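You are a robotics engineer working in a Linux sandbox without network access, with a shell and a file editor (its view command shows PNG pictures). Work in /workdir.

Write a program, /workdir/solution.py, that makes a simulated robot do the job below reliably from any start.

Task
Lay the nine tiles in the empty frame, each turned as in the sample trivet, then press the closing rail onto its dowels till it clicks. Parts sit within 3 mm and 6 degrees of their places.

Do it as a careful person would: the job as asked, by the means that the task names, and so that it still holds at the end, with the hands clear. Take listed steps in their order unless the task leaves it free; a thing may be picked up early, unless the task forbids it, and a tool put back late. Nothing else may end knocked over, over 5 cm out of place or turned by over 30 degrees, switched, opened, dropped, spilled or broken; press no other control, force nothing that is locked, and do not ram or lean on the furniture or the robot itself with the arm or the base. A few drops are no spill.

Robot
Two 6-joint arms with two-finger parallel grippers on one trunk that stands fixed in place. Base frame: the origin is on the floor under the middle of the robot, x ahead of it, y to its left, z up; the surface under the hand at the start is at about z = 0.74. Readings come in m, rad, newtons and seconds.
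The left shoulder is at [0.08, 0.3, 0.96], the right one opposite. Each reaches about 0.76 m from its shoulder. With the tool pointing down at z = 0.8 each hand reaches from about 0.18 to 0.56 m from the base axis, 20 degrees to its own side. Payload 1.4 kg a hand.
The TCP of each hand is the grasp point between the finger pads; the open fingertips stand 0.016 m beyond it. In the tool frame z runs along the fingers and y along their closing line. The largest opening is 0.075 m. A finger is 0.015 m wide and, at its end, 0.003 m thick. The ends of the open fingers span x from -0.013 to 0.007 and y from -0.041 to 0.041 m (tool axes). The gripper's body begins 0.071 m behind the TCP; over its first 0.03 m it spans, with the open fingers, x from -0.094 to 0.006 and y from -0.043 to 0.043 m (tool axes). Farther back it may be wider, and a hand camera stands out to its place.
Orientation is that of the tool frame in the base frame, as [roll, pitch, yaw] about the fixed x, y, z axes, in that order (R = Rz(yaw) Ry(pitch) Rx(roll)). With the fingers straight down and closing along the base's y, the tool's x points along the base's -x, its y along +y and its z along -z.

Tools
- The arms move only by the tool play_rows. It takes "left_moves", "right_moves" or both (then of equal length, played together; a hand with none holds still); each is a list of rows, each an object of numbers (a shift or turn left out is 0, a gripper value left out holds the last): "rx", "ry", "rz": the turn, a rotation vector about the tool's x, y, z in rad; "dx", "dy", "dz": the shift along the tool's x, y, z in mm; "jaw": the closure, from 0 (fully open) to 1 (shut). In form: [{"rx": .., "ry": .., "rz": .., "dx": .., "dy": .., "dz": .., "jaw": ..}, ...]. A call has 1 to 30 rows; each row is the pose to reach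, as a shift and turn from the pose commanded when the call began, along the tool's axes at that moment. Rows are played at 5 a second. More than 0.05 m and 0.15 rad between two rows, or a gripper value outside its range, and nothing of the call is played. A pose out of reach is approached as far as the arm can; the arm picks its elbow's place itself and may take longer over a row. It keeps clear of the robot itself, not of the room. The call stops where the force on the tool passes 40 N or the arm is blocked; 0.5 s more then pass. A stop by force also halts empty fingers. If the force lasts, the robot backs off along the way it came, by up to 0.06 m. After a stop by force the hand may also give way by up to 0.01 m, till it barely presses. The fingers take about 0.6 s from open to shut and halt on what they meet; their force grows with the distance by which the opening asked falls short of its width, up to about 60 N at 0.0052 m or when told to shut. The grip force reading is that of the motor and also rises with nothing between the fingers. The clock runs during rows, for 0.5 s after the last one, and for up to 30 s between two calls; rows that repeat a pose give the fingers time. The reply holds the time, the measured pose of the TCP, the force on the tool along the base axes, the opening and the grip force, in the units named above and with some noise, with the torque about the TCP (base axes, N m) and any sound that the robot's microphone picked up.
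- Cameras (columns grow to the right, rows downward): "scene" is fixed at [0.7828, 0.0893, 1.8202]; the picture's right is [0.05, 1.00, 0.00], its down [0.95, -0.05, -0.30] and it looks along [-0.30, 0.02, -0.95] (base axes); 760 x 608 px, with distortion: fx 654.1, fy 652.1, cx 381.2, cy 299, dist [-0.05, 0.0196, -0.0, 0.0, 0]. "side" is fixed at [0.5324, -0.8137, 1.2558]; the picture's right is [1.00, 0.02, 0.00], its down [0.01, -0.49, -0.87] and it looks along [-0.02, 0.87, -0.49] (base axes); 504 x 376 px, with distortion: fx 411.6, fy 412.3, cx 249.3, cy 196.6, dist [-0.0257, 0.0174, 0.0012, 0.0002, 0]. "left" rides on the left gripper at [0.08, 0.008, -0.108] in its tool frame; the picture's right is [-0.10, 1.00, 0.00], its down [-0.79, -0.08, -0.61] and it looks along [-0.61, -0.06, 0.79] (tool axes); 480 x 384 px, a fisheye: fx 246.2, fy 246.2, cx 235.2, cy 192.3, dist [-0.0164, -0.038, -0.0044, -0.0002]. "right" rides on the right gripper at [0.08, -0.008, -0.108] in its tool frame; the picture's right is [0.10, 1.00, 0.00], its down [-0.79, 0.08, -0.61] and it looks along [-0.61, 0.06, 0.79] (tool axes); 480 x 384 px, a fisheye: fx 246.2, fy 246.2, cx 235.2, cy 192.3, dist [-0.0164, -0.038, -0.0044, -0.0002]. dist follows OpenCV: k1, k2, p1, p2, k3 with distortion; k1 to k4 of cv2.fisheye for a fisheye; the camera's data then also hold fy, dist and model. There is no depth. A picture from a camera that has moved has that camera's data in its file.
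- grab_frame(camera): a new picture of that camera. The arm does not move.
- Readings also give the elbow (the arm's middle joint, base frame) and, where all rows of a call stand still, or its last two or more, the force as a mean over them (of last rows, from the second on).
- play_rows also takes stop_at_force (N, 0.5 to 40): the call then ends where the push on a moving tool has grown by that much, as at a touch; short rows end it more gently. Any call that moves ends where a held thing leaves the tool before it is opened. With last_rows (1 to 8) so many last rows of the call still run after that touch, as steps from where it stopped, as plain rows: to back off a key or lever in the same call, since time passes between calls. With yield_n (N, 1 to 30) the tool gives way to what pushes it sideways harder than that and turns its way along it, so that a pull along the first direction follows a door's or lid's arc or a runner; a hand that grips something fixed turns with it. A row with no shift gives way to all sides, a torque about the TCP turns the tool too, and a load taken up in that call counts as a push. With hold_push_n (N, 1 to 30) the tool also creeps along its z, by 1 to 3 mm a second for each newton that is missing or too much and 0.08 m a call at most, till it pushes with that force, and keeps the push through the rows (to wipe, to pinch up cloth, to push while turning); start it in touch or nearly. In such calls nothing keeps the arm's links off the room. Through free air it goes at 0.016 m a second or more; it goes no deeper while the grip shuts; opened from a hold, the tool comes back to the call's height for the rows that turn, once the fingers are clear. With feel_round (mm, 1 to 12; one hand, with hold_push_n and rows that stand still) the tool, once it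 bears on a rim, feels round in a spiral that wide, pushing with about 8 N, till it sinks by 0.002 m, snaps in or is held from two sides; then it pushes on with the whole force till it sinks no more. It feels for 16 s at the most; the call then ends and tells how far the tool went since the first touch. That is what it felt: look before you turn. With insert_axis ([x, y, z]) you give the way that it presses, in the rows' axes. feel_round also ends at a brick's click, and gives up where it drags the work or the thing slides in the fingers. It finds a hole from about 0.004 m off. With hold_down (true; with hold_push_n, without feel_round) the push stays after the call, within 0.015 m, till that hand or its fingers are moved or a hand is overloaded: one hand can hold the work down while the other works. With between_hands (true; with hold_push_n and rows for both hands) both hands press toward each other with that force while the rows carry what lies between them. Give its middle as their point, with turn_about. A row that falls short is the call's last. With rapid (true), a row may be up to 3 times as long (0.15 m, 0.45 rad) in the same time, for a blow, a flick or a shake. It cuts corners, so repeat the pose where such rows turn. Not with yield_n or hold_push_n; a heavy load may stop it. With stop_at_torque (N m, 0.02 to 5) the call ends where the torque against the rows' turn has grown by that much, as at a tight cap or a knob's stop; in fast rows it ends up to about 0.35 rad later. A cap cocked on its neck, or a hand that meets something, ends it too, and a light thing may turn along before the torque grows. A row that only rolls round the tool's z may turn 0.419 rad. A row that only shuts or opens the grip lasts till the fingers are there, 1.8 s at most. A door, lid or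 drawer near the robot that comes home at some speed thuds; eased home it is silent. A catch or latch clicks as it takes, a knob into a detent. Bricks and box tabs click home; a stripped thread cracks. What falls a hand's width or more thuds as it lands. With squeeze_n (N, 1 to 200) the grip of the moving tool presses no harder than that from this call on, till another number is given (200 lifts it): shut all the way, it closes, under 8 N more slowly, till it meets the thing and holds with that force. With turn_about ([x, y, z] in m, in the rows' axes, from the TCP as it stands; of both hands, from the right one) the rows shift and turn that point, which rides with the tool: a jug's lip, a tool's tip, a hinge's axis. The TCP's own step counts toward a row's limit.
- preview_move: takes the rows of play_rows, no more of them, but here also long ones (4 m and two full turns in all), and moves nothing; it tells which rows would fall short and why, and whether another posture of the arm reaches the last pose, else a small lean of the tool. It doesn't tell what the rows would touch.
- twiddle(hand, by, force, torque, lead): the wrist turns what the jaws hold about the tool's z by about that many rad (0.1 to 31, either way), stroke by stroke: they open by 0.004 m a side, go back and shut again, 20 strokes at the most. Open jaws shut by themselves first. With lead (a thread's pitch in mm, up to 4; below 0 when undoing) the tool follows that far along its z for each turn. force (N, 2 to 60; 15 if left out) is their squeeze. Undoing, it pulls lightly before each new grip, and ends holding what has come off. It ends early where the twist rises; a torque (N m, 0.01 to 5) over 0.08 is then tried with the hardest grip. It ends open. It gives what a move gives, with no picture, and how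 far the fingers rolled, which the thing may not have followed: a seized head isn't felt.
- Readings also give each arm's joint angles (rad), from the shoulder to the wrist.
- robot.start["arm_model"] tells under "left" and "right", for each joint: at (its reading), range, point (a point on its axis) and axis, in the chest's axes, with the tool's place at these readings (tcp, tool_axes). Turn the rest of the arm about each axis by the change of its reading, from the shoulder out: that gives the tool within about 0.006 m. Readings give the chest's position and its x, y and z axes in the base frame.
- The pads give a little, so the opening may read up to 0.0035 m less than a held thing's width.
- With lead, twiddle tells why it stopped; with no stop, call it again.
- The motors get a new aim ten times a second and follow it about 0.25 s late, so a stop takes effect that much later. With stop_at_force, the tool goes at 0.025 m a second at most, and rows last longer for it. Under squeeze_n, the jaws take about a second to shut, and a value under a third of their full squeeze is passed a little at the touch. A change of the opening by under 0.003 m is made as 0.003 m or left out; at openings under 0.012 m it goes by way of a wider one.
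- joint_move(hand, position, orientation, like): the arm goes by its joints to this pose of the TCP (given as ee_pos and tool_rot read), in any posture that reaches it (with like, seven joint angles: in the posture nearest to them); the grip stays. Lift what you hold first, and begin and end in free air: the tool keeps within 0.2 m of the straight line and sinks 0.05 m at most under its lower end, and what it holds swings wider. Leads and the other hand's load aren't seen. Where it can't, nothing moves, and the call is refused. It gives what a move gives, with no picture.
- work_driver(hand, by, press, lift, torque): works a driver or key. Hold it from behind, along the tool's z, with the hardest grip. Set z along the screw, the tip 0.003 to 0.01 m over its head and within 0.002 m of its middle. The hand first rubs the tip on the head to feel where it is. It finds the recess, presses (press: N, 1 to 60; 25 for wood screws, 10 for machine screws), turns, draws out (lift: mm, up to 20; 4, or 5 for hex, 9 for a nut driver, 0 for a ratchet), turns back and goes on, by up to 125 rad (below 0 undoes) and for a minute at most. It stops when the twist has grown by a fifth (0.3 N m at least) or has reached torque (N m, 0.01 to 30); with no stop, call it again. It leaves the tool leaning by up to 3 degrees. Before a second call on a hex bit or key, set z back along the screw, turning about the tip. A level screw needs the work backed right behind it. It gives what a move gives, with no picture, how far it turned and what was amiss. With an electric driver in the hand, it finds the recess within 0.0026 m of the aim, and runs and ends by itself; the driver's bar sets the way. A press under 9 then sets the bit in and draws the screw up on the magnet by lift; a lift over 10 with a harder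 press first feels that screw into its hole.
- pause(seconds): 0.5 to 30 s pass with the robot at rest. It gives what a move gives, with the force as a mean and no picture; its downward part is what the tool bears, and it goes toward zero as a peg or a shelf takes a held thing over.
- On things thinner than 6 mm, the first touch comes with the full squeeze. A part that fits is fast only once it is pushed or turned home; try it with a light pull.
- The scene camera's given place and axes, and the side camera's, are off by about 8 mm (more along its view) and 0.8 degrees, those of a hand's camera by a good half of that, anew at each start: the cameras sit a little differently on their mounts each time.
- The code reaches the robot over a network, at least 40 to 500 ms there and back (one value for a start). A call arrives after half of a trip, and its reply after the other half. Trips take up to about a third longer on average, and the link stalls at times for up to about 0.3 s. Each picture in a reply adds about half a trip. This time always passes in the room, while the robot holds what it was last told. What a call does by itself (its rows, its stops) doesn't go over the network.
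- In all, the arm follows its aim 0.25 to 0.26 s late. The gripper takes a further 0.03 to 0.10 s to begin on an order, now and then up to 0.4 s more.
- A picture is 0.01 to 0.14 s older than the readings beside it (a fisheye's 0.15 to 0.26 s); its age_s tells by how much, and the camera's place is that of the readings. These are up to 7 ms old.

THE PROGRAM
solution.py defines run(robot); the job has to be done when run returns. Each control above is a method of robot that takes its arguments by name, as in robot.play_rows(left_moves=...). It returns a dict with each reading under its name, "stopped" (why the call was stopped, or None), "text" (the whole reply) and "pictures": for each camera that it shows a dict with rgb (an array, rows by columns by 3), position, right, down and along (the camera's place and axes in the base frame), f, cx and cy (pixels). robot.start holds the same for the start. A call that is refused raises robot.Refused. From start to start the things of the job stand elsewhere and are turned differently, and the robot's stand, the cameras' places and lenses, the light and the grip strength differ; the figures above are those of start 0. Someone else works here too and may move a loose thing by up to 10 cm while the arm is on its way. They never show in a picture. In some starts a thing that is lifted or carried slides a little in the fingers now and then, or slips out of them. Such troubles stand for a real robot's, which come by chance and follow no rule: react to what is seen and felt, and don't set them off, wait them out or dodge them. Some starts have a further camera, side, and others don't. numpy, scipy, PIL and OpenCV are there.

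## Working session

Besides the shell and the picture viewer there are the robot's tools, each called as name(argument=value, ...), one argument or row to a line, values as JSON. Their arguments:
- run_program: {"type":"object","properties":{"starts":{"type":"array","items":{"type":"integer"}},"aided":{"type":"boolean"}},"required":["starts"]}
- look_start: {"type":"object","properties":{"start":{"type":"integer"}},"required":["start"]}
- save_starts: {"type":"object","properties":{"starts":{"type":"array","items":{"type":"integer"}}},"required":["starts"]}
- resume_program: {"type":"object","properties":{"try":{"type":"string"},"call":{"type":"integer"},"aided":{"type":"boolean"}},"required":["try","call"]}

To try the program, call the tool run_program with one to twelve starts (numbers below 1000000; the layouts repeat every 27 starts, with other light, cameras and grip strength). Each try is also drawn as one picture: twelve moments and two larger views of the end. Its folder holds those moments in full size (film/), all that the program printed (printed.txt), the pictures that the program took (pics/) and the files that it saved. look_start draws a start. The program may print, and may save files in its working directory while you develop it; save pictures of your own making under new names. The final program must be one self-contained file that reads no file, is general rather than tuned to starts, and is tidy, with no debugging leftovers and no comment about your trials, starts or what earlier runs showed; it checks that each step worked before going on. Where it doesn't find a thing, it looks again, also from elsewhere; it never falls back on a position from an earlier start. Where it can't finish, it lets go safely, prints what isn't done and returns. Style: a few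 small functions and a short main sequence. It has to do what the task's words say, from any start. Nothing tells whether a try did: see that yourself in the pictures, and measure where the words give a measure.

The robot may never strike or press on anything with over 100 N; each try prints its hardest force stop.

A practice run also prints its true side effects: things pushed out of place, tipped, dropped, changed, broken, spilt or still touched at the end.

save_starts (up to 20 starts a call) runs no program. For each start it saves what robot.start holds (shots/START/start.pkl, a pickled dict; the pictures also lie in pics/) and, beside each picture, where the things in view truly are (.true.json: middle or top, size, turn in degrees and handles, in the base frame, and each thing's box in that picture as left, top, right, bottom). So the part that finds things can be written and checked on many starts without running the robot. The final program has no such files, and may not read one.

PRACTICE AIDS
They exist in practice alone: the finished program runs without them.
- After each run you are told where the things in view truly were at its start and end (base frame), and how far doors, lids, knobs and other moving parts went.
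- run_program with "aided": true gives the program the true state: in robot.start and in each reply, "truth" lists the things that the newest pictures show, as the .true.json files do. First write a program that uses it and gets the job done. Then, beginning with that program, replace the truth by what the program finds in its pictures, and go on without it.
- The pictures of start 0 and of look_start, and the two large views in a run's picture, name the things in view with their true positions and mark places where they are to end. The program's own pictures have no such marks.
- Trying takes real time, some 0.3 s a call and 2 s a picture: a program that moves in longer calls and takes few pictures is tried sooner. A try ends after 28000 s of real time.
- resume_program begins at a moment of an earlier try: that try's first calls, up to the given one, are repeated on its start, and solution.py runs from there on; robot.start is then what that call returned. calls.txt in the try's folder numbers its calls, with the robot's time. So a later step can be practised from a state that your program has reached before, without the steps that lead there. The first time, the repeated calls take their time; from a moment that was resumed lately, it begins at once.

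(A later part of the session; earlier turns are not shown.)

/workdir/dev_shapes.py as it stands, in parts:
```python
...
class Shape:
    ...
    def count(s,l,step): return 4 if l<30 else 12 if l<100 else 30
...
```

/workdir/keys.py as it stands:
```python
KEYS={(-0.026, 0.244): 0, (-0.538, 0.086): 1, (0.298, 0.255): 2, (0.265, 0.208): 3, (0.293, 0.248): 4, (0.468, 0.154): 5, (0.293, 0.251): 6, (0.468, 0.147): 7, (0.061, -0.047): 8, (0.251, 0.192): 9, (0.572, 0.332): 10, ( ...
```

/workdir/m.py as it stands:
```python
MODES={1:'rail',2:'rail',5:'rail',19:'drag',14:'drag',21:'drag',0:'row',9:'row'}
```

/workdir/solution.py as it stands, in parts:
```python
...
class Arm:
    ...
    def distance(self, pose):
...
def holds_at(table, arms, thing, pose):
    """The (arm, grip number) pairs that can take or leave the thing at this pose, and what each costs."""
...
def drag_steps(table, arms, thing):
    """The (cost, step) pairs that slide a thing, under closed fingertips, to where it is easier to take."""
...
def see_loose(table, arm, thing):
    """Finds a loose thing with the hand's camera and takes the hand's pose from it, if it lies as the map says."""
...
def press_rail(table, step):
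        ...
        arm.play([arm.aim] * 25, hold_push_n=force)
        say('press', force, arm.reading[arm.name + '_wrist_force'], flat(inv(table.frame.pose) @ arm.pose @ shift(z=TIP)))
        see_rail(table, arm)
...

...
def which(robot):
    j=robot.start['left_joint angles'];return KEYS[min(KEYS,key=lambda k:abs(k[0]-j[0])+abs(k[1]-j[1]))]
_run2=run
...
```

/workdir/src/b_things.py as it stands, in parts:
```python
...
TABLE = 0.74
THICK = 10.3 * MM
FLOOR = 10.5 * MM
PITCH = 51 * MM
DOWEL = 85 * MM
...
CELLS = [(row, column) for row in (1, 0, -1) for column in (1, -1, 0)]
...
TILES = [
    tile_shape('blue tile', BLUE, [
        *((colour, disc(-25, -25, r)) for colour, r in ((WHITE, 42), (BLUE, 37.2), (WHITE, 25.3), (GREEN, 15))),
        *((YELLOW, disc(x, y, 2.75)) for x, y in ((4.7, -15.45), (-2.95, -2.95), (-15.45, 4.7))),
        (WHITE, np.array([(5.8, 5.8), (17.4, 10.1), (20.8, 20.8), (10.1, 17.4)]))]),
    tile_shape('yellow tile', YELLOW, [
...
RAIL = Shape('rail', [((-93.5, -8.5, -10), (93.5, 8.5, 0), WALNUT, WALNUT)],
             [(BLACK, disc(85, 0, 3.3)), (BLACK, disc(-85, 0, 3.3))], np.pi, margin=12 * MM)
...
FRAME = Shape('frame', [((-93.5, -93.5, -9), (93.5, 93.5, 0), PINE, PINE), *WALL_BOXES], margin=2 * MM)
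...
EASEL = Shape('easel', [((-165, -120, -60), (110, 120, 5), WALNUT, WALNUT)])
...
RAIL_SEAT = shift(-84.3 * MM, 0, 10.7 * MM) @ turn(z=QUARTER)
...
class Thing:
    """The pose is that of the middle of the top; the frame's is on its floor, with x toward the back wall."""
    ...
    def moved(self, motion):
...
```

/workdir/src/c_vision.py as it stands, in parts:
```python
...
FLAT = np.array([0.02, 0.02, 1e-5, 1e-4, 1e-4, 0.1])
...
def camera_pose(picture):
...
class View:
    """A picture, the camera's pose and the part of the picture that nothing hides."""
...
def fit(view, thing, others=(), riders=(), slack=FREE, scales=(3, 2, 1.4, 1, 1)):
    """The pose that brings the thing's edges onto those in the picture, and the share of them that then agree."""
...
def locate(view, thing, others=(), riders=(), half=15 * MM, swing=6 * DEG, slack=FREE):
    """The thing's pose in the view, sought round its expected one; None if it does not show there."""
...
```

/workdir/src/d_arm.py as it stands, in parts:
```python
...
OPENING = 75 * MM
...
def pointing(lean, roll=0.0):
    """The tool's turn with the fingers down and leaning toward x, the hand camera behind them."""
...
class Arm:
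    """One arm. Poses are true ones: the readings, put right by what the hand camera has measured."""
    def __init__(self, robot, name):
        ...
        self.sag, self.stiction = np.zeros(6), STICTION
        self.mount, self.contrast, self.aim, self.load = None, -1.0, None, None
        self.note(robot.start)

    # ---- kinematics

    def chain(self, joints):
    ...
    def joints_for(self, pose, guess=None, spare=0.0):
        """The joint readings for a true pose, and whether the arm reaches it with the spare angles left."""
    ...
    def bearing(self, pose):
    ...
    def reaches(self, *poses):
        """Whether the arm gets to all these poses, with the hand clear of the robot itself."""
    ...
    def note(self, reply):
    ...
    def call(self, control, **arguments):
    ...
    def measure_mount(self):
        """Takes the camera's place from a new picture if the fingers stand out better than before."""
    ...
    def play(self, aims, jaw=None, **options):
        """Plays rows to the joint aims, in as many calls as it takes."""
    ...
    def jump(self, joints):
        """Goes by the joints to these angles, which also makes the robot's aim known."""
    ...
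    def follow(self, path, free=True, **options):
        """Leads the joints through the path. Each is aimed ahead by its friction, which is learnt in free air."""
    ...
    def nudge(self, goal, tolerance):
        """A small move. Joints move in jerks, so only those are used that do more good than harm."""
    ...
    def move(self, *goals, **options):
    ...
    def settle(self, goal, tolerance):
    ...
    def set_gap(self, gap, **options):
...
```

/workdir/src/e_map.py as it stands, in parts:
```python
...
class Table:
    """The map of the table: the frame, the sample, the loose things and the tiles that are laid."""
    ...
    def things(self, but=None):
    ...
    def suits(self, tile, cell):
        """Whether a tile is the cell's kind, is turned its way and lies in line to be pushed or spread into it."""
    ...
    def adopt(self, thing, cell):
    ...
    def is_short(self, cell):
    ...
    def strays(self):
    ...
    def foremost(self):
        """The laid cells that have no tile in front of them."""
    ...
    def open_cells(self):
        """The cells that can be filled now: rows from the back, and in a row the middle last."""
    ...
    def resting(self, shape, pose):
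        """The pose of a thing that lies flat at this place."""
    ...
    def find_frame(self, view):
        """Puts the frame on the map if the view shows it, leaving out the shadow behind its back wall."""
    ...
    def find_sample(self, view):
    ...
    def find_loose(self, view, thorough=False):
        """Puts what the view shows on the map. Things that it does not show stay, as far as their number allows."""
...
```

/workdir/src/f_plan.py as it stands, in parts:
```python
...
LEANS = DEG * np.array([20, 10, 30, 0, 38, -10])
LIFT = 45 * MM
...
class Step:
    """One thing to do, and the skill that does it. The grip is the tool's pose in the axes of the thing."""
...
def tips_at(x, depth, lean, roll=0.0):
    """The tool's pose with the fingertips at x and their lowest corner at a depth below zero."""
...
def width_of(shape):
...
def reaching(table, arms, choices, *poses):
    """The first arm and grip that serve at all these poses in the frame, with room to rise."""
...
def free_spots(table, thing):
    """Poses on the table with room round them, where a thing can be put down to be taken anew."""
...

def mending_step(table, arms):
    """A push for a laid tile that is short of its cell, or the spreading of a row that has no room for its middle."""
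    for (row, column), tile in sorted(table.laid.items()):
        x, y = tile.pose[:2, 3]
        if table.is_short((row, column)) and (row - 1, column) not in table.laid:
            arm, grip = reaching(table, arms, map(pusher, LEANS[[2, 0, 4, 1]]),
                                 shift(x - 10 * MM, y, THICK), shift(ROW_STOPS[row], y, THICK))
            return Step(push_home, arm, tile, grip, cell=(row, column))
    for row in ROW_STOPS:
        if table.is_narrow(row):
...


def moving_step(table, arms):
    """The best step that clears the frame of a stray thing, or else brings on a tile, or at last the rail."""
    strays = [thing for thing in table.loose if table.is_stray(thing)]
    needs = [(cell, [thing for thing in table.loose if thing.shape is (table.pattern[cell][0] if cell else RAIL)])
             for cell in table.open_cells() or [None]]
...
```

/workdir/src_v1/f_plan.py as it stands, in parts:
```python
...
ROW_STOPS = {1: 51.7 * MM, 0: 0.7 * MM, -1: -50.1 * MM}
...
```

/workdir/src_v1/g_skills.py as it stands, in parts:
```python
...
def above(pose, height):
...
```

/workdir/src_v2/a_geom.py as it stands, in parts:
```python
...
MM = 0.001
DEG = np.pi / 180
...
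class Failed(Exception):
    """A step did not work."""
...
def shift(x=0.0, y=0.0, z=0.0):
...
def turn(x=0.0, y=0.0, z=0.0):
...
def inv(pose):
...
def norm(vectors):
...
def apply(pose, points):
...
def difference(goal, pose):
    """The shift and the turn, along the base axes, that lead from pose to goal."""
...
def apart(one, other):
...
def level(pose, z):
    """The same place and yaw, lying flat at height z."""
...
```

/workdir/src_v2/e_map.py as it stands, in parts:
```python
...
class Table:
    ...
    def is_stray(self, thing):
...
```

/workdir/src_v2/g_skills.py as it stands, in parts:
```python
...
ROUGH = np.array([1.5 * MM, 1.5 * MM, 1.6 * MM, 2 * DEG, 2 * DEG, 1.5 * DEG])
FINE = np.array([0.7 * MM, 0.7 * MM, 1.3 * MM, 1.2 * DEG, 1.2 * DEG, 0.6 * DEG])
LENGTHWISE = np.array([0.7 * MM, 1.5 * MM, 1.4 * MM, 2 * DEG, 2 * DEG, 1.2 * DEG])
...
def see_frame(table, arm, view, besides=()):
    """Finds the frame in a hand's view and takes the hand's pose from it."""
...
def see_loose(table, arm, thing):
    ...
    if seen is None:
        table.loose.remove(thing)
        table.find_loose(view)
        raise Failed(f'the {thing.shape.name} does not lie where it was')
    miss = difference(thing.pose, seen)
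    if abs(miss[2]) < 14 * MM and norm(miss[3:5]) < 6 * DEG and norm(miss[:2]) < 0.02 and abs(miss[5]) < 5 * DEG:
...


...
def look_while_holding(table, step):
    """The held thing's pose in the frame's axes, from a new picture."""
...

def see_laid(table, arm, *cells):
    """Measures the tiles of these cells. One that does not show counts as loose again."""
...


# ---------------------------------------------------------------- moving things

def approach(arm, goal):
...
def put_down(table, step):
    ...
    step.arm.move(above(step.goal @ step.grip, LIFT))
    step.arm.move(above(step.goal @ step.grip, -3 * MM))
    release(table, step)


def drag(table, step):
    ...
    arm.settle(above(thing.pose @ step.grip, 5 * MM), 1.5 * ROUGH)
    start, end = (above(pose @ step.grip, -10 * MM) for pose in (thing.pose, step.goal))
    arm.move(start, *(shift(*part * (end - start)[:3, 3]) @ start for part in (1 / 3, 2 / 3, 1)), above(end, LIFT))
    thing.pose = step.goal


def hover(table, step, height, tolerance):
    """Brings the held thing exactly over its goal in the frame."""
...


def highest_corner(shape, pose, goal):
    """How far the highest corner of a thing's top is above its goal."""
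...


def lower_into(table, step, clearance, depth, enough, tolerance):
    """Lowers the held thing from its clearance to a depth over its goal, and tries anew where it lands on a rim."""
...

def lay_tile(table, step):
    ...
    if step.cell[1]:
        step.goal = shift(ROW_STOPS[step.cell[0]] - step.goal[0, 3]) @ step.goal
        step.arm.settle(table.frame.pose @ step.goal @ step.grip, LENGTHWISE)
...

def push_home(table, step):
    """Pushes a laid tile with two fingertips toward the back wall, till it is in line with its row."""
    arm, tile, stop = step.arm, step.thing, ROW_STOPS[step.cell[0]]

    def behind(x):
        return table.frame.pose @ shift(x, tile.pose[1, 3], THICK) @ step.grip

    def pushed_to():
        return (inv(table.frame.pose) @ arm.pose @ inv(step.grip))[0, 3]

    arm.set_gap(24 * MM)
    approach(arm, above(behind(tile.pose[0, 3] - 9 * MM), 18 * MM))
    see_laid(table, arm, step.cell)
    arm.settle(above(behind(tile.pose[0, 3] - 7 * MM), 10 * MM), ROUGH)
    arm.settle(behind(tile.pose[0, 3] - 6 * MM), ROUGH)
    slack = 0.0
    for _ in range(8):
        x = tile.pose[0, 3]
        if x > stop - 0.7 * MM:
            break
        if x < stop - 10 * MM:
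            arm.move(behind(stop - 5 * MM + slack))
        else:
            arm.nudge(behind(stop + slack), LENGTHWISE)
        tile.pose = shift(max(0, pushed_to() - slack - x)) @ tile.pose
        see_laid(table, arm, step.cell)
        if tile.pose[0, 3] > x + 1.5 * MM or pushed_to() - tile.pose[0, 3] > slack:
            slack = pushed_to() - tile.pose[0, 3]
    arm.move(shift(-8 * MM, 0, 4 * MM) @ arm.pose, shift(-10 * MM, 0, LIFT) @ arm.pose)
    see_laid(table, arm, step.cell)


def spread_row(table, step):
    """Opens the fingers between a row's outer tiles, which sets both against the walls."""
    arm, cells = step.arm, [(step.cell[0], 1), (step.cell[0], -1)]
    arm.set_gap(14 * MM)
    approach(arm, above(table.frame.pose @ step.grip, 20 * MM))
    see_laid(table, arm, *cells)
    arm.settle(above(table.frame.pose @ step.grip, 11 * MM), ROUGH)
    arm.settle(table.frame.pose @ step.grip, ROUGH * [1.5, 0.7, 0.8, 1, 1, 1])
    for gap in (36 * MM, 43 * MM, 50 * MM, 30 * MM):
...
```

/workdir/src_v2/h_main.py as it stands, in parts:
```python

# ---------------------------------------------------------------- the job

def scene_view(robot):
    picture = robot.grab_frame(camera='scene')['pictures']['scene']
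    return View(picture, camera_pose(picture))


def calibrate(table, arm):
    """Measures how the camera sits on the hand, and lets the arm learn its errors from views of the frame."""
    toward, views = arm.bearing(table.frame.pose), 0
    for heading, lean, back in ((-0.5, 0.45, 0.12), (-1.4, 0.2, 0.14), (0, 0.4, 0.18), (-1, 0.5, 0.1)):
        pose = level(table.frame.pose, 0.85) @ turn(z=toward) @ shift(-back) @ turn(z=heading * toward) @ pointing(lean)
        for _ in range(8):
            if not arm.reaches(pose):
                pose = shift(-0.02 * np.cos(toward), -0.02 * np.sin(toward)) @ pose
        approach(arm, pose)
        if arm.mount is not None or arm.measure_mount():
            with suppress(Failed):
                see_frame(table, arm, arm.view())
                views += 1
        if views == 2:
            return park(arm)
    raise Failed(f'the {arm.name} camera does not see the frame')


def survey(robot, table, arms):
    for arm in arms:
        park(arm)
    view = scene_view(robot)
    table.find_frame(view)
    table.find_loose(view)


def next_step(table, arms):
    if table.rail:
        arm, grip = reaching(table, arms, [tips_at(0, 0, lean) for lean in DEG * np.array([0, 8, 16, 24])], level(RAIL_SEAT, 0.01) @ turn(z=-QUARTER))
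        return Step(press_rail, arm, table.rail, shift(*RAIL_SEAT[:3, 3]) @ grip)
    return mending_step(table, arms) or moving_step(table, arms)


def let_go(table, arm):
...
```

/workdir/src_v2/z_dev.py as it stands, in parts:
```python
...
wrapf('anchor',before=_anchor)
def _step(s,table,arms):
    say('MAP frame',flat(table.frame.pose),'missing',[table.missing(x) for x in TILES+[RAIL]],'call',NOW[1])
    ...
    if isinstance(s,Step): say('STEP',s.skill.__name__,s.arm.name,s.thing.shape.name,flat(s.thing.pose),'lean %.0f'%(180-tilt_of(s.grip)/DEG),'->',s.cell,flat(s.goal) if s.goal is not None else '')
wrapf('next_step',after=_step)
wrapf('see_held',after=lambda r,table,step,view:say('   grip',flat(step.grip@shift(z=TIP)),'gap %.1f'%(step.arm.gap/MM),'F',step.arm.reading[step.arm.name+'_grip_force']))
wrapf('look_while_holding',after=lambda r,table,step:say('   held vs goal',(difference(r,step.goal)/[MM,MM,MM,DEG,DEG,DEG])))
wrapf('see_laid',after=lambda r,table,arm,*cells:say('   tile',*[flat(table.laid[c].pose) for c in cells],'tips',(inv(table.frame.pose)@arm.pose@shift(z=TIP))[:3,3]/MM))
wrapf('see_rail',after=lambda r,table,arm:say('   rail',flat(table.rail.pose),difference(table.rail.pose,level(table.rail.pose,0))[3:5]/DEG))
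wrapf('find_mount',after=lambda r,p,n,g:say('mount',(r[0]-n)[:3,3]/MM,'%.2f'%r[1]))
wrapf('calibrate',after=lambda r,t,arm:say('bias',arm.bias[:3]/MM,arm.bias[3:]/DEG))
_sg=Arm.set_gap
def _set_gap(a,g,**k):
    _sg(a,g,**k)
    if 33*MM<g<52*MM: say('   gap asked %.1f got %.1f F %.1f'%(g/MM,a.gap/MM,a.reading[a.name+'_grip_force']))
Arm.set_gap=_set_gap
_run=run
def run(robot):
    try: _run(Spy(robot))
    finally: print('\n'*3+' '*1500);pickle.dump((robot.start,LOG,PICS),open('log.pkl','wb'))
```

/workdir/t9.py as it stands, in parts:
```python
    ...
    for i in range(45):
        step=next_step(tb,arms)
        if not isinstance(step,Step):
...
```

```bash
cd /workdir; python3 - <<'E'
def sub(f,a,b,n=1):
    s=open('src/'+f).read();assert s.count(a)>=1,(f,a);open('src/'+f,'w').write(s.replace(a,b,n))
sub('d_arm.py',"""        self.mount, self.contrast, self.aim, self.load = None, -1.0, None, None
        self.note(robot.start)
""","""        self.note(robot.start)
        self.mount, self.contrast = inv(self.read_pose) @ camera_pose(robot.start['pictures'][name]), 0.0
        self.aim, self.load = self.joints, None
""")
sub('f_plan.py',"""    for (row, column), tile in sorted(table.laid.items()):
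        x, y = tile.pose[:2, 3]
        if table.is_short((row, column)) and (row - 1, column) not in table.laid:
            arm, grip = reaching(table, arms, map(pusher, LEANS[[2, 0, 4, 1]]),
                                 shift(x - 10 * MM, y, THICK), shift(ROW_STOPS[row], y, THICK))
            return Step(push_home, arm, tile, grip, cell=(row, column))
""","""    for cell in filter(table.is_short, table.foremost()):
        tile = table.laid[cell].moved(table.frame.pose)
        x, y = table.laid[cell].pose[:2, 3]
        arm, grip = reaching(table, arms, map(pusher, LEANS[[2, 0, 4, 1]]),
                             shift(x - 10 * MM, y, THICK), shift(ROW_STOPS[cell[0]], y, THICK))
        return Step(push_home, arm, tile, grip, cell=cell)
""")
sub('f_plan.py',"    strays = [thing for thing in table.loose if table.is_stray(thing)]\n","    strays = table.strays() if table.open_cells() else []\n")
sub('f_plan.py',"def mending_step(table, arms):","""def closing_step(table, arms):
    if not table.rail:
        return None
    place = shift(*RAIL_SEAT[:3, 3])
    arm, grip = reaching(table, arms, [tips_at(0, 0, lean) for lean in DEG * np.array([0, 8, 16, 24])], place)
    return Step(press_rail, arm, table.frame, place @ grip)


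def mending_step(table, arms):""")
s=open('src/g_skills.py').read()
a=s.index('def see_laid');b=s.index('# ---------------------------------------------------------------- moving things')
s=s[:a]+'''def view_of_frame(table, arm):
    view = arm.view()
    see_frame(table, arm, view)
    return view


def highest_corner(shape, pose, goal):
    """How far the highest corner of a thing's top is above its goal."""
    low, high = shape.boxes[0][:2]
    return apply(inv(goal) @ pose, list(itertools.product((low[0], high[0]), (low[1], high[1]), [0])))[:, 2].max()


def off_seat(pose):
    """How high a rail, posed in the frame's axes, stands over its seat; endless if it is not over the dowels."""
    ends = apply(inv(RAIL_SEAT) @ pose, [(DOWEL, 0, 0), (-DOWEL, 0, 0)])
    return ends[:, 2].max() if norm(np.abs(ends[:, :2]) - (DOWEL, 0)).max() < 3.5 * MM else np.inf


def take_in(table, view, thing, cells):
    """Measures a thing on the frame. It counts as put in if it is on its dowels, or lies flat in one of the cells."""
    others = table.things(thing)
    for half, swing in ((14 * MM, 6 * DEG), (40 * MM, 25 * DEG)):
        seen = locate(view, thing, others, half=half, swing=swing)
        if seen is not None:
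            break
    else:
        return False
    thing.pose, flat = seen, table.resting(thing.shape, seen)
    if thing.shape is RAIL:
        cells = [None] if off_seat(inv(table.frame.pose) @ seen) < 7 * MM else []
    elif highest_corner(thing.shape, seen, flat) < 4.5 * MM:
        thing.pose = fit(view, Thing(thing.shape, flat), others, slack=FLAT, scales=(1.4, 1, 1))[0]
        cells = [cell for cell in cells if table.suits(thing, cell)]
    else:
        cells = []
    if cells:
        table.adopt(thing, cells[0])
    return bool(cells)


def see_laid(table, arm, *cells):
    """Measures the tiles of these cells. One that does not lie in its cell counts as loose again."""
    view = view_of_frame(table, arm)
    for cell in cells:
        tile = table.laid.pop(cell).moved(table.frame.pose)
        table.loose.append(tile)
        if not take_in(table, view, tile, [cell]):
            raise Failed(f'the {tile.shape.name} does not lie in its cell')
    return view


def see_rail(table, arm):
    """How high the rail stands over its seat. If it is not on its dowels, it counts as loose again."""
    view, rail = view_of_frame(table, arm), table.rail.moved(table.frame.pose)
    table.rail = None
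    table.loose.append(rail)
    if not take_in(table, view, rail, []):
        raise Failed('the rail is not on its dowels')
    return off_seat(table.rail.pose)


def inspect(table, arms):
    """Looks closely at the foremost tiles and at all that strays on the frame."""
    choices = [tips_at(-0.13, -0.06, lean) for lean in DEG * np.array([5, 15, -5, 25])]
    arm, grip = reaching(table, arms, choices, np.eye(4))
    arm.set_gap(OPENING)
    approach(arm, table.frame.pose @ grip)
    try:
        view = see_laid(table, arm, *table.foremost())
        for thing in table.strays():
            take_in(table, view, thing, table.open_cells())
    finally:
        park(arm)


'''+s[b:]
a=s.index('def highest_corner(shape, pose, goal):',s.index('def hover'));b=s.index('def lower_into')
s=s[:a]+s[b:]
a=s.index('def push_home')
s=s[:a]+'''def push_home(table, step):
    """Pushes a laid tile with two fingertips toward the back wall, till it is in line with its row."""
    arm, stop = step.arm, ROW_STOPS[step.cell[0]]

    def tile_at():
        return table.laid[step.cell].pose[:3, 3]

    def behind(x):
        return table.frame.pose @ shift(x, tile_at()[1], THICK) @ step.grip

    def pushed_to():
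        return (inv(table.frame.pose) @ arm.pose @ inv(step.grip))[0, 3]

    arm.set_gap(24 * MM)
    approach(arm, above(behind(tile_at()[0] - 9 * MM), 18 * MM))
    see_laid(table, arm, step.cell)
    arm.settle(above(behind(tile_at()[0] - 7 * MM), 10 * MM), ROUGH)
    arm.settle(behind(tile_at()[0] - 6 * MM), ROUGH)
    slack = 0.0
    for _ in range(8):
        x = tile_at()[0]
        if x > stop - 0.7 * MM:
            break
        if x < stop - 10 * MM:
            arm.move(behind(stop - 5 * MM + slack))
        else:
            arm.nudge(behind(stop + slack), LENGTHWISE)
        tile_at()[0] = max(x, pushed_to() - slack)
        see_laid(table, arm, step.cell)
        if tile_at()[0] > x + 1.5 * MM or pushed_to() - tile_at()[0] > slack:
            slack = pushed_to() - tile_at()[0]
    arm.move(shift(-8 * MM, 0, 4 * MM) @ arm.pose, shift(-10 * MM, 0, LIFT) @ arm.pose)
    see_laid(table, arm, step.cell)


def spread_row(table, step):
    """Opens the fingers between a row's outer tiles, which sets both against the walls."""
    arm, cells = step.arm, [(step.cell[0], 1), (step.cell[0], -1)]
    arm.set_gap(14 * MM)
    approach(arm, above(table.frame.pose @ step.grip, 20 * MM))
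    see_laid(table, arm, *cells)
    arm.settle(above(table.frame.pose @ step.grip, 11 * MM), ROUGH)
    arm.settle(table.frame.pose @ step.grip, ROUGH * [1.5, 0.7, 0.8, 1, 1, 1])
    for gap in (36 * MM, 43 * MM, 49 * MM, 30 * MM):
        arm.set_gap(gap)
    arm.move(above(arm.pose, LIFT))
    for cell in cells:
        table.laid[cell].pose[1, 3] = cell[1] * PITCH
    see_laid(table, arm, *cells)


def rub(arm, pose, radius):
    """Leads the tool round a pose in a widening spiral, and back to it."""
    path = [arm.joints]
    for angle in np.arange(0, 8 * np.pi, np.pi / 4):
        offset = radius * angle / (8 * np.pi) * np.array([np.cos(angle), np.sin(angle)])
        path.append(arm.joints_for(shift(*offset) @ pose, path[-1])[0])
    arm.follow(path[1:] + path[1:2], free=False)


def set_rail(table, step):
    """Rubs the rail lightly on the dowels' tops till its holes drop over them."""
    arm = step.arm
    pick(table, step)
    arm.move(above(table.frame.pose @ step.goal @ step.grip, LIFT - FLOOR))
    for _ in range(6):
        hover(table, step, 16 * MM, FINE * [1.3, 1.3, 1, 0.7, 0.7, 0.6])
        goal = above(table.frame.pose @ step.goal, 3 * MM) @ step.grip
        arm.move(goal, free=False)
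        rub(arm, goal, 3.5 * MM)
        seen = look_while_holding(table, step)
        if off_seat(seen) < 7 * MM:
            release(table, step)
            step.thing.pose = above(table.frame.pose @ step.goal, 2 * MM)
            table.adopt(step.thing, None)
            return
        arm.move(above(goal, 15 * MM))
    raise Failed('the rail does not go onto its dowels')


def press_rail(table, step):
    """Presses on the rail with open fingers, harder each time, till it clicks."""
    arm = step.arm
    arm.set_gap(60 * MM)
    approach(arm, above(table.frame.pose @ step.grip, 35 * MM))
    see_rail(table, arm)
    for force in (21, 26, 30):
        arm.settle(above(table.frame.pose @ step.grip, 10 * MM), ROUGH)
        start = arm.joints
        arm.play([arm.aim] * 28, hold_push_n=force)
        clicked = any(sound in arm.reading['text'] for sound in ('snap', 'click'))
        arm.jump(start)
        arm.move(above(table.frame.pose @ step.grip, 35 * MM))
        if see_rail(table, arm) < (3 if clicked else 0.5) * MM:
            table.closed = True
            return
    raise Failed('the rail does not click home')
'''
s=s.replace('''    step.arm.move(above(step.goal @ step.grip, -3 * MM))
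    release(table, step)''','''    step.arm.move(above(step.goal @ step.grip, -3 * MM), free=False)
    release(table, step)''')
s=s.replace('''        table.loose.remove(thing)
        table.find_loose(view)
''','''        table.loose.remove(thing)
        table.misses.append(thing.pose)
        table.find_loose(view)
''')
s=s.replace('''    start, end = (above(pose @ step.grip, -10 * MM) for pose in (thing.pose, step.goal))
    arm.move(start, *(shift(*part * (end - start)[:3, 3]) @ start for part in (1 / 3, 2 / 3, 1)), above(end, LIFT))
''','''    start, end = (above(pose @ step.grip, -18 * MM) for pose in (thing.pose, step.goal))
    arm.move(start, *(shift(*part * (end - start)[:3, 3]) @ start for part in (1 / 3, 2 / 3, 1)), free=False)
    arm.move(above(arm.pose, LIFT))
''')
s=s.replace('''        step.goal = shift(ROW_STOPS[step.cell[0]] - step.goal[0, 3]) @ step.goal''','''        step.goal = shift(ROW_STOPS[step.cell[0]] + 0.5 * MM - step.goal[0, 3]) @ step.goal''')
open('src/g_skills.py','w').write(s)
open('src/h_main.py','w').write('''

# ---------------------------------------------------------------- the job

LOOKOUTS = [(0.34, 0.3, 0), (0.3, 0.3, 60 * DEG), (0.28, 0.2, -60 * DEG), (0.36, 0.08, -10 * DEG)]


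def scene_view(robot):
    picture = robot.grab_frame(camera='scene')['pictures']['scene']
    return View(picture, camera_pose(picture))


def views(robot, arms):
    """Views of the table: from the fixed camera and then, for as long as more are wanted, from the hands too."""
    for arm in arms:
        park(arm)
    yield scene_view(robot)
    for arm in arms:
        side = np.sign(arm.base[1])
        for x, y, heading in LOOKOUTS:
            pose = shift(x, side * y, 0.92) @ turn(z=side * heading) @ pointing(0)
            if arm.reaches(pose):
                approach(arm, pose)
                yield scene_view(robot)
                yield arm.view()
        park(arm)


def calibrate(table, arm):
    """Measures how the camera sits on the hand, and lets the arm learn its errors from views of the frame."""
    toward, good_views = arm.bearing(table.frame.pose), 0
    arm.set_gap(OPENING)
    for number, (heading, lean, back) in enumerate(((-0.5, 0.45, 0.12), (-1.4, 0.2, 0.14), (0, 0.4, 0.18), (-1, 0.5, 0.1))):
        pose = level(table.frame.pose, 0.85) @ turn(z=toward) @ shift(-back) @ turn(z=heading * toward) @ pointing(lean)
        for _ in range(8):
            if not arm.reaches(pose):
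                pose = shift(-0.02 * np.cos(toward), -0.02 * np.sin(toward)) @ pose
        with suppress(Failed):
            approach(arm, pose)
            arm.measure_mount()
            if arm.contrast > 0.6 or number > 1:
                view_of_frame(table, arm)
                good_views += 1
        if good_views == 2:
            break
    park(arm)
    if not good_views:
        raise Failed(f'the {arm.name} camera does not see the frame')


def get_ready(robot, table, arms):
    for arm in arms:
        arm.jump(arm.joints)
    if not any(table.find_frame(view) and table.find_sample(view) for view in views(robot, arms)):
        raise Failed('the frame or the sample does not show')
    for arm in arms:
        park(arm)
    for arm in arms:
        calibrate(table, arm)


def next_step(robot, table, arms):
    """What is to do next. Before anything is fetched, the table is looked over anew."""
    step = closing_step(table, arms) or mending_step(table, arms)
    for number, view in enumerate(() if step else views(robot, arms)):
        table.find_frame(view)
        table.find_loose(view, thorough=number > 0)
        if table.strays() or not table.open_cells():
            inspect(table, arms)
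        step = closing_step(table, arms) or mending_step(table, arms) or moving_step(table, arms)
        if step:
            break
    return step


def let_go(table, arm):
    """Sets down what the hand still holds, notes where a thing that it lost may lie, and takes the hand away."""
    step = arm.load
    if step:
        step.thing.pose = table.resting(step.thing.shape, arm.pose @ inv(step.grip))
        with suppress(Failed):
            arm.move(above(arm.pose, max(0, TABLE + 0.07 - arm.pose[2, 3])))
            if arm.gap > width_of(step.thing.shape) - 5 * MM:
                spots = sorted(free_spots(table, step.thing), key=lambda spot: apart(spot, arm.pose))
                spots = [spot for spot in spots if arm.reaches(spot @ step.grip, above(spot @ step.grip, LIFT))]
                put_down(table, replace(step, goal=(spots or [step.thing.pose])[0]))
    arm.load = None
    with suppress(Failed):
        arm.set_gap(min(OPENING, arm.gap + 8 * MM))
        park(arm)
        arm.jump(arm.joints)


def do_next_step(robot, table, arms):
    """Does one step. After a mishap the hands are cleared, so that the next step can start afresh."""
    step = None
    try:
        step = next_step(robot, table, arms)
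        if step is None:
            raise Failed('nothing that is needed is in sight and in reach')
        for arm in arms:
            if arm is not step.arm:
                park(arm)
        step.skill(table, step)
    except Failed as mishap:
        print(f'Trying again: {mishap}.')
        table.mishaps.append((step.arm, step.thing.pose @ step.grip) if step else (None, None))
        for arm in arms:
            let_go(table, arm)


def run(robot):
    arms, table = [Arm(robot, name) for name in ('right', 'left')], Table()
    try:
        get_ready(robot, table, arms)
        for _ in range(90):
            if not table.closed and len(table.mishaps) < 16:
                do_next_step(robot, table, arms)
    except Failed as reason:
        print(f'Stopping: {reason}.')
    for arm in arms:
        let_go(table, arm)
    if not table.closed:
        print(f'Not done: {len(CELLS) - len(table.laid)} of the tiles are not laid, and the rail is not pressed home.')
''')
s=open('src/z_dev.py').read()
s=s.replace("def _step(s,table,arms):","def _step(s,robot,table,arms):")
s=s.replace("wrapf('see_rail',after=lambda r,table,arm:say('   rail',flat(table.rail.pose),difference(table.rail.pose,level(table.rail.pose,0))[3:5]/DEG))","wrapf('see_rail',after=lambda r,table,arm:say('   rail',flat(table.rail.pose),'off %.1f'%(r/MM)))")
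s=s.replace("wrapf('next_step',after=_step)","""wrapf('next_step',after=_step)
STATES={}
def _state(robot,table,arms):
    def name(x): return x.shape.name,x.pose.copy()
    STATES[NOW[1]]=pickle.dumps(([{k:v for k,v in a.__dict__.items() if k not in('robot','reading','load')} for a in arms],name(table.frame),table.easel.pose,{c:(s.name,k) for c,(s,k) in table.pattern.items()},[name(x) for x in table.loose],{c:name(x) for c,x in table.laid.items()},table.rail and name(table.rail)))
    say('STATE at call',NOW[1])
wrapf('do_next_step',before=_state)
def restore(robot,blob):
    A,f,e,p,lo,la,r=pickle.loads(blob);SH={s.name:s for s in TILES+[RAIL,FRAME]};arms=[]
    for d in A:
        a=Arm.__new__(Arm);a.__dict__.update(d);a.robot=robot;a.load=None;arms.append(a)
    T=lambda x:Thing(SH[x[0]],x[1])
    t=Table();t.frame=T(f);t.easel=Thing(EASEL,e);t.pattern={c:(SH[n],k) for c,(n,k) in p.items()};t.loose=[T(x) for x in lo];t.laid={c:T(x) for c,x in la.items()};t.rail=r and T(r)
    for a in arms: a.call('pause',seconds=0.5)
    return t,arms""")
s=s.replace("pickle.dump((robot.start,LOG,PICS),open('log.pkl','wb'))","pickle.dump((robot.start,LOG,PICS),open('log.pkl','wb'));pickle.dump(STATES,open('states.pkl','wb'))")
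open('src/z_dev.py','w').write(s)
E
sed -n '/^def lower_into/,/^def push_home/p' src/g_skills.py; head -30 runs/015_start5/calls.txt
```

```text
def lower_into(table, step, clearance, depth, enough, tolerance):
    """Lowers the held thing from its clearance to a depth over its goal, and tries anew where it lands on a rim."""
    arm = step.arm
    arm.move(above(table.frame.pose @ step.goal @ step.grip, LIFT - FLOOR))
    for _ in range(8):
        hover(table, step, clearance, tolerance)
        goal = above(table.frame.pose @ step.goal, depth) @ step.grip
        arm.move(goal)
        for _ in range(3):
            if arm.pose[2, 3] > goal[2, 3] + 1.2 * MM:
                arm.nudge(goal, tolerance)
        if highest_corner(step.thing.shape, look_while_holding(table, step), step.goal) < enough:
            return
        arm.move(above(goal, clearance - depth + 2 * MM))
    raise Failed(f'the {step.thing.shape.name} does not go in')


def lay_tile(table, step):
    pick(table, step)
    lower_into(table, step, 14.5 * MM, 1 * MM, 4.5 * MM, ROUGH if step.cell[1] else FINE)
    if step.cell[1]:
        step.goal = shift(ROW_STOPS[step.cell[0]] + 0.5 * MM - step.goal[0, 3]) @ step.goal
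        step.arm.settle(table.frame.pose @ step.goal @ step.grip, LENGTHWISE)
        hover(table, step, 0.5 * MM, LENGTHWISE)
    release(table, step)
    table.adopt(step.thing, step.cell)
    see_laid(table, step.arm, step.cell)


def push_home(table, step):
1 0.8 s joint_move
2 3.4 s play_rows
3 4.2 s joint_move
4 9.2 s play_rows
5 9.3 s grab_frame
6 15.5 s play_rows
7 15.6 s grab_frame
8 15.8 s grab_frame
9 19.3 s play_rows
10 19.4 s grab_frame
11 24.7 s play_rows
12 31.4 s play_rows
13 31.4 s grab_frame
14 31.7 s grab_frame
15 35.8 s play_rows
16 35.9 s grab_frame
17 42.4 s play_rows
18 42.5 s grab_frame
19 51.2 s play_rows
20 51.3 s grab_frame
21 53.0 s play_rows
22 53.1 s grab_frame
23 54.6 s play_rows
24 56.0 s play_rows
25 58.0 s play_rows
26 59.8 s play_rows
27 59.9 s grab_frame
28 63.8 s play_rows
29 63.8 s grab_frame
30 65.7 s play_rows
```

```bash
cd /workdir; cat > modes.py <<'E'

def which(robot):
    j=robot.start['left_joint angles'];return KEYS[min(KEYS,key=lambda k:abs(k[0]-j[0])+abs(k[1]-j[1]))]
class Done(Exception): pass
def ends(p): return (apply(inv(RAIL_SEAT)@p,[(DOWEL,0,0),(-DOWEL,0,0)])[::1 if (inv(RAIL_SEAT)@p)[0,0]>0 else -1]-[(DOWEL,0,0),(-DOWEL,0,0)]).ravel()/MM
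def down(arm): return (arm.pose[:3,:3].T@[0,0,-1.]).tolist()
def x_rail(table,step):
    arm=step.arm;pick(table,step)
    arm.move(above(table.frame.pose@step.goal@step.grip,LIFT-FLOOR))
    def look(tag):
        p=look_while_holding(table,step);say('RES',tag,ends(p),'ok' if off_seat(p)<7*MM else '--');return off_seat(p)<7*MM
    for trial in range(9):
        hover(table,step,16*MM,FINE*[1.3,1.3,1,.7,.7,.6]);kind=trial%3;look('hover')
        if kind==1:
            for i in range(2):
                with suppress(Failed): arm.play([arm.aim]*10,hold_push_n=8,feel_round=4,insert_axis=down(arm))
                if look('feel%d'%i): break
            arm.aim=arm.joints if arm.reading['stopped'] else arm.aim
            arm.jump(arm.joints_for(above(table.frame.pose@step.goal,19*MM)@step.grip,arm.joints)[0])
        else:
            goal=above(table.frame.pose@step.goal,(3 if kind==0 else -2)*MM)@step.grip
            arm.move(goal,free=False)
            if not look('peck%d'%kind):
                for i in range(2):
                    rub(arm,goal,3.5*MM)
                    if look('rub%d.%d'%(kind,i)): break
            arm.move(above(table.frame.pose@step.goal,19*MM)@step.grip)
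    put_down(table,replace(step,goal=step.thing.pose));raise Done
ND=[0]
def x_drag(table,step):
    arm,thing=step.arm,step.thing;ND[0]+=1
    arm.set_gap(0,squeeze_n=10)
    approach(arm,above(thing.pose@step.grip,30*MM));see_loose(table,arm,thing)
    arm.move(above(thing.pose@step.grip,10*MM));see_loose(table,arm,thing)
    arm.settle(above(thing.pose@step.grip,5*MM),1.5*ROUGH)
    def tell(tag):
        seen=locate(arm.view(),Thing(thing.shape,table.resting(thing.shape,arm.pose@inv(step.grip))),half=.06,swing=.5)
        say('RES',tag,'hand',difference(arm.pose,thing.pose@step.grip)/[MM,MM,MM,DEG,DEG,DEG],'F',arm.reading[arm.name+'_wrist_force'],'thing',None if seen is None else difference(seen,thing.pose)/[MM,MM,MM,DEG,DEG,DEG])
    say('RES want',difference(step.goal,thing.pose)[:2]/MM,'r %.0f'%(arm.distance(thing.pose@step.grip)/MM));tell('over')
    if ND[0]%2:
        start,end=(above(p@step.grip,-18*MM) for p in (thing.pose,step.goal))
        arm.move(start,free=False);tell('A down')
        arm.move(*(shift(*part*(end-start)[:3,3])@start for part in (1/3,2/3,1)),free=False);tell('A end')
        arm.move(above(arm.pose,LIFT))
    else:
        arm.play([arm.aim]*10,hold_push_n=4,insert_axis=down(arm));tell('B down')
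        arm.move(above(step.goal@step.grip,5*MM),free=False,hold_push_n=4,insert_axis=down(arm));tell('B end')
        arm.jump(arm.joints_for(above(arm.pose,LIFT),arm.joints)[0])
    thing.pose=step.goal
    if ND[0]==4: park(arm);raise Done
_run2=run
def run(robot):
    global moving_step,set_rail,drag
    s=which(robot);mode=MODES.get(s%27,'full');print('layout',s,mode)
    if mode=='rail': Table.open_cells=lambda t:[];set_rail=x_rail
    if mode=='drag':
        drag=x_drag
        def moving_step(table,arms):
            o=[o for t in table.loose if not holds_at(table,arms,t,t.pose) for o in drag_steps(table,arms,t)]
            if not o: raise Done
            return min(o,key=lambda o:o[0],default=(0,None))[1]
    with suppress(Done): _run2(robot)
E
echo "
MODES={1:'rail',5:'rail',19:'drag',14:'drag',21:'drag'}" > m.py
./build.sh solution.py src/z_dev.py keys.py m.py modes.py; python3 -m pyflakes solution.py 2>&1 | head; python3 -c "import solution"; sed -i 's/step=next_step(tb,arms)/step=closing_step(tb,arms) or mending_step(tb,arms) or moving_step(tb,arms)/' t9.py; sed -i 's/elif k==.push_home.: step.thing.pose\[0,3\]/elif k=="push_home": tb.laid[step.cell].pose[0,3]/' t9.py; timeout 500 python3 t9.py 2 3 0
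```

```text
python3.13: No module named pyflakes
2 18 r*2 l*4 rs2 r*2 rp3 r*2 r2 l*2 rs2 l*4 rp3 r*3 l*2 rs2 l*2 rp3 r=0 rP0 6s
3 17 l*2 r*3 rs2 r*1 rp3 r*2 r*2 rs2 l*2 rp3 l*2 l*2 rs2 r*2 rp3 r=0 rP0 4s
0 23 l*2 r2 l*2 ls2 r2 l*2 lp3 r*2 l1 l2 l*2 ls2 l*2 lp3 l*2 l*2 ls2 lD4 [701. 374.][571. 374.] l*2 lp3 r=1 lP0 12s
```

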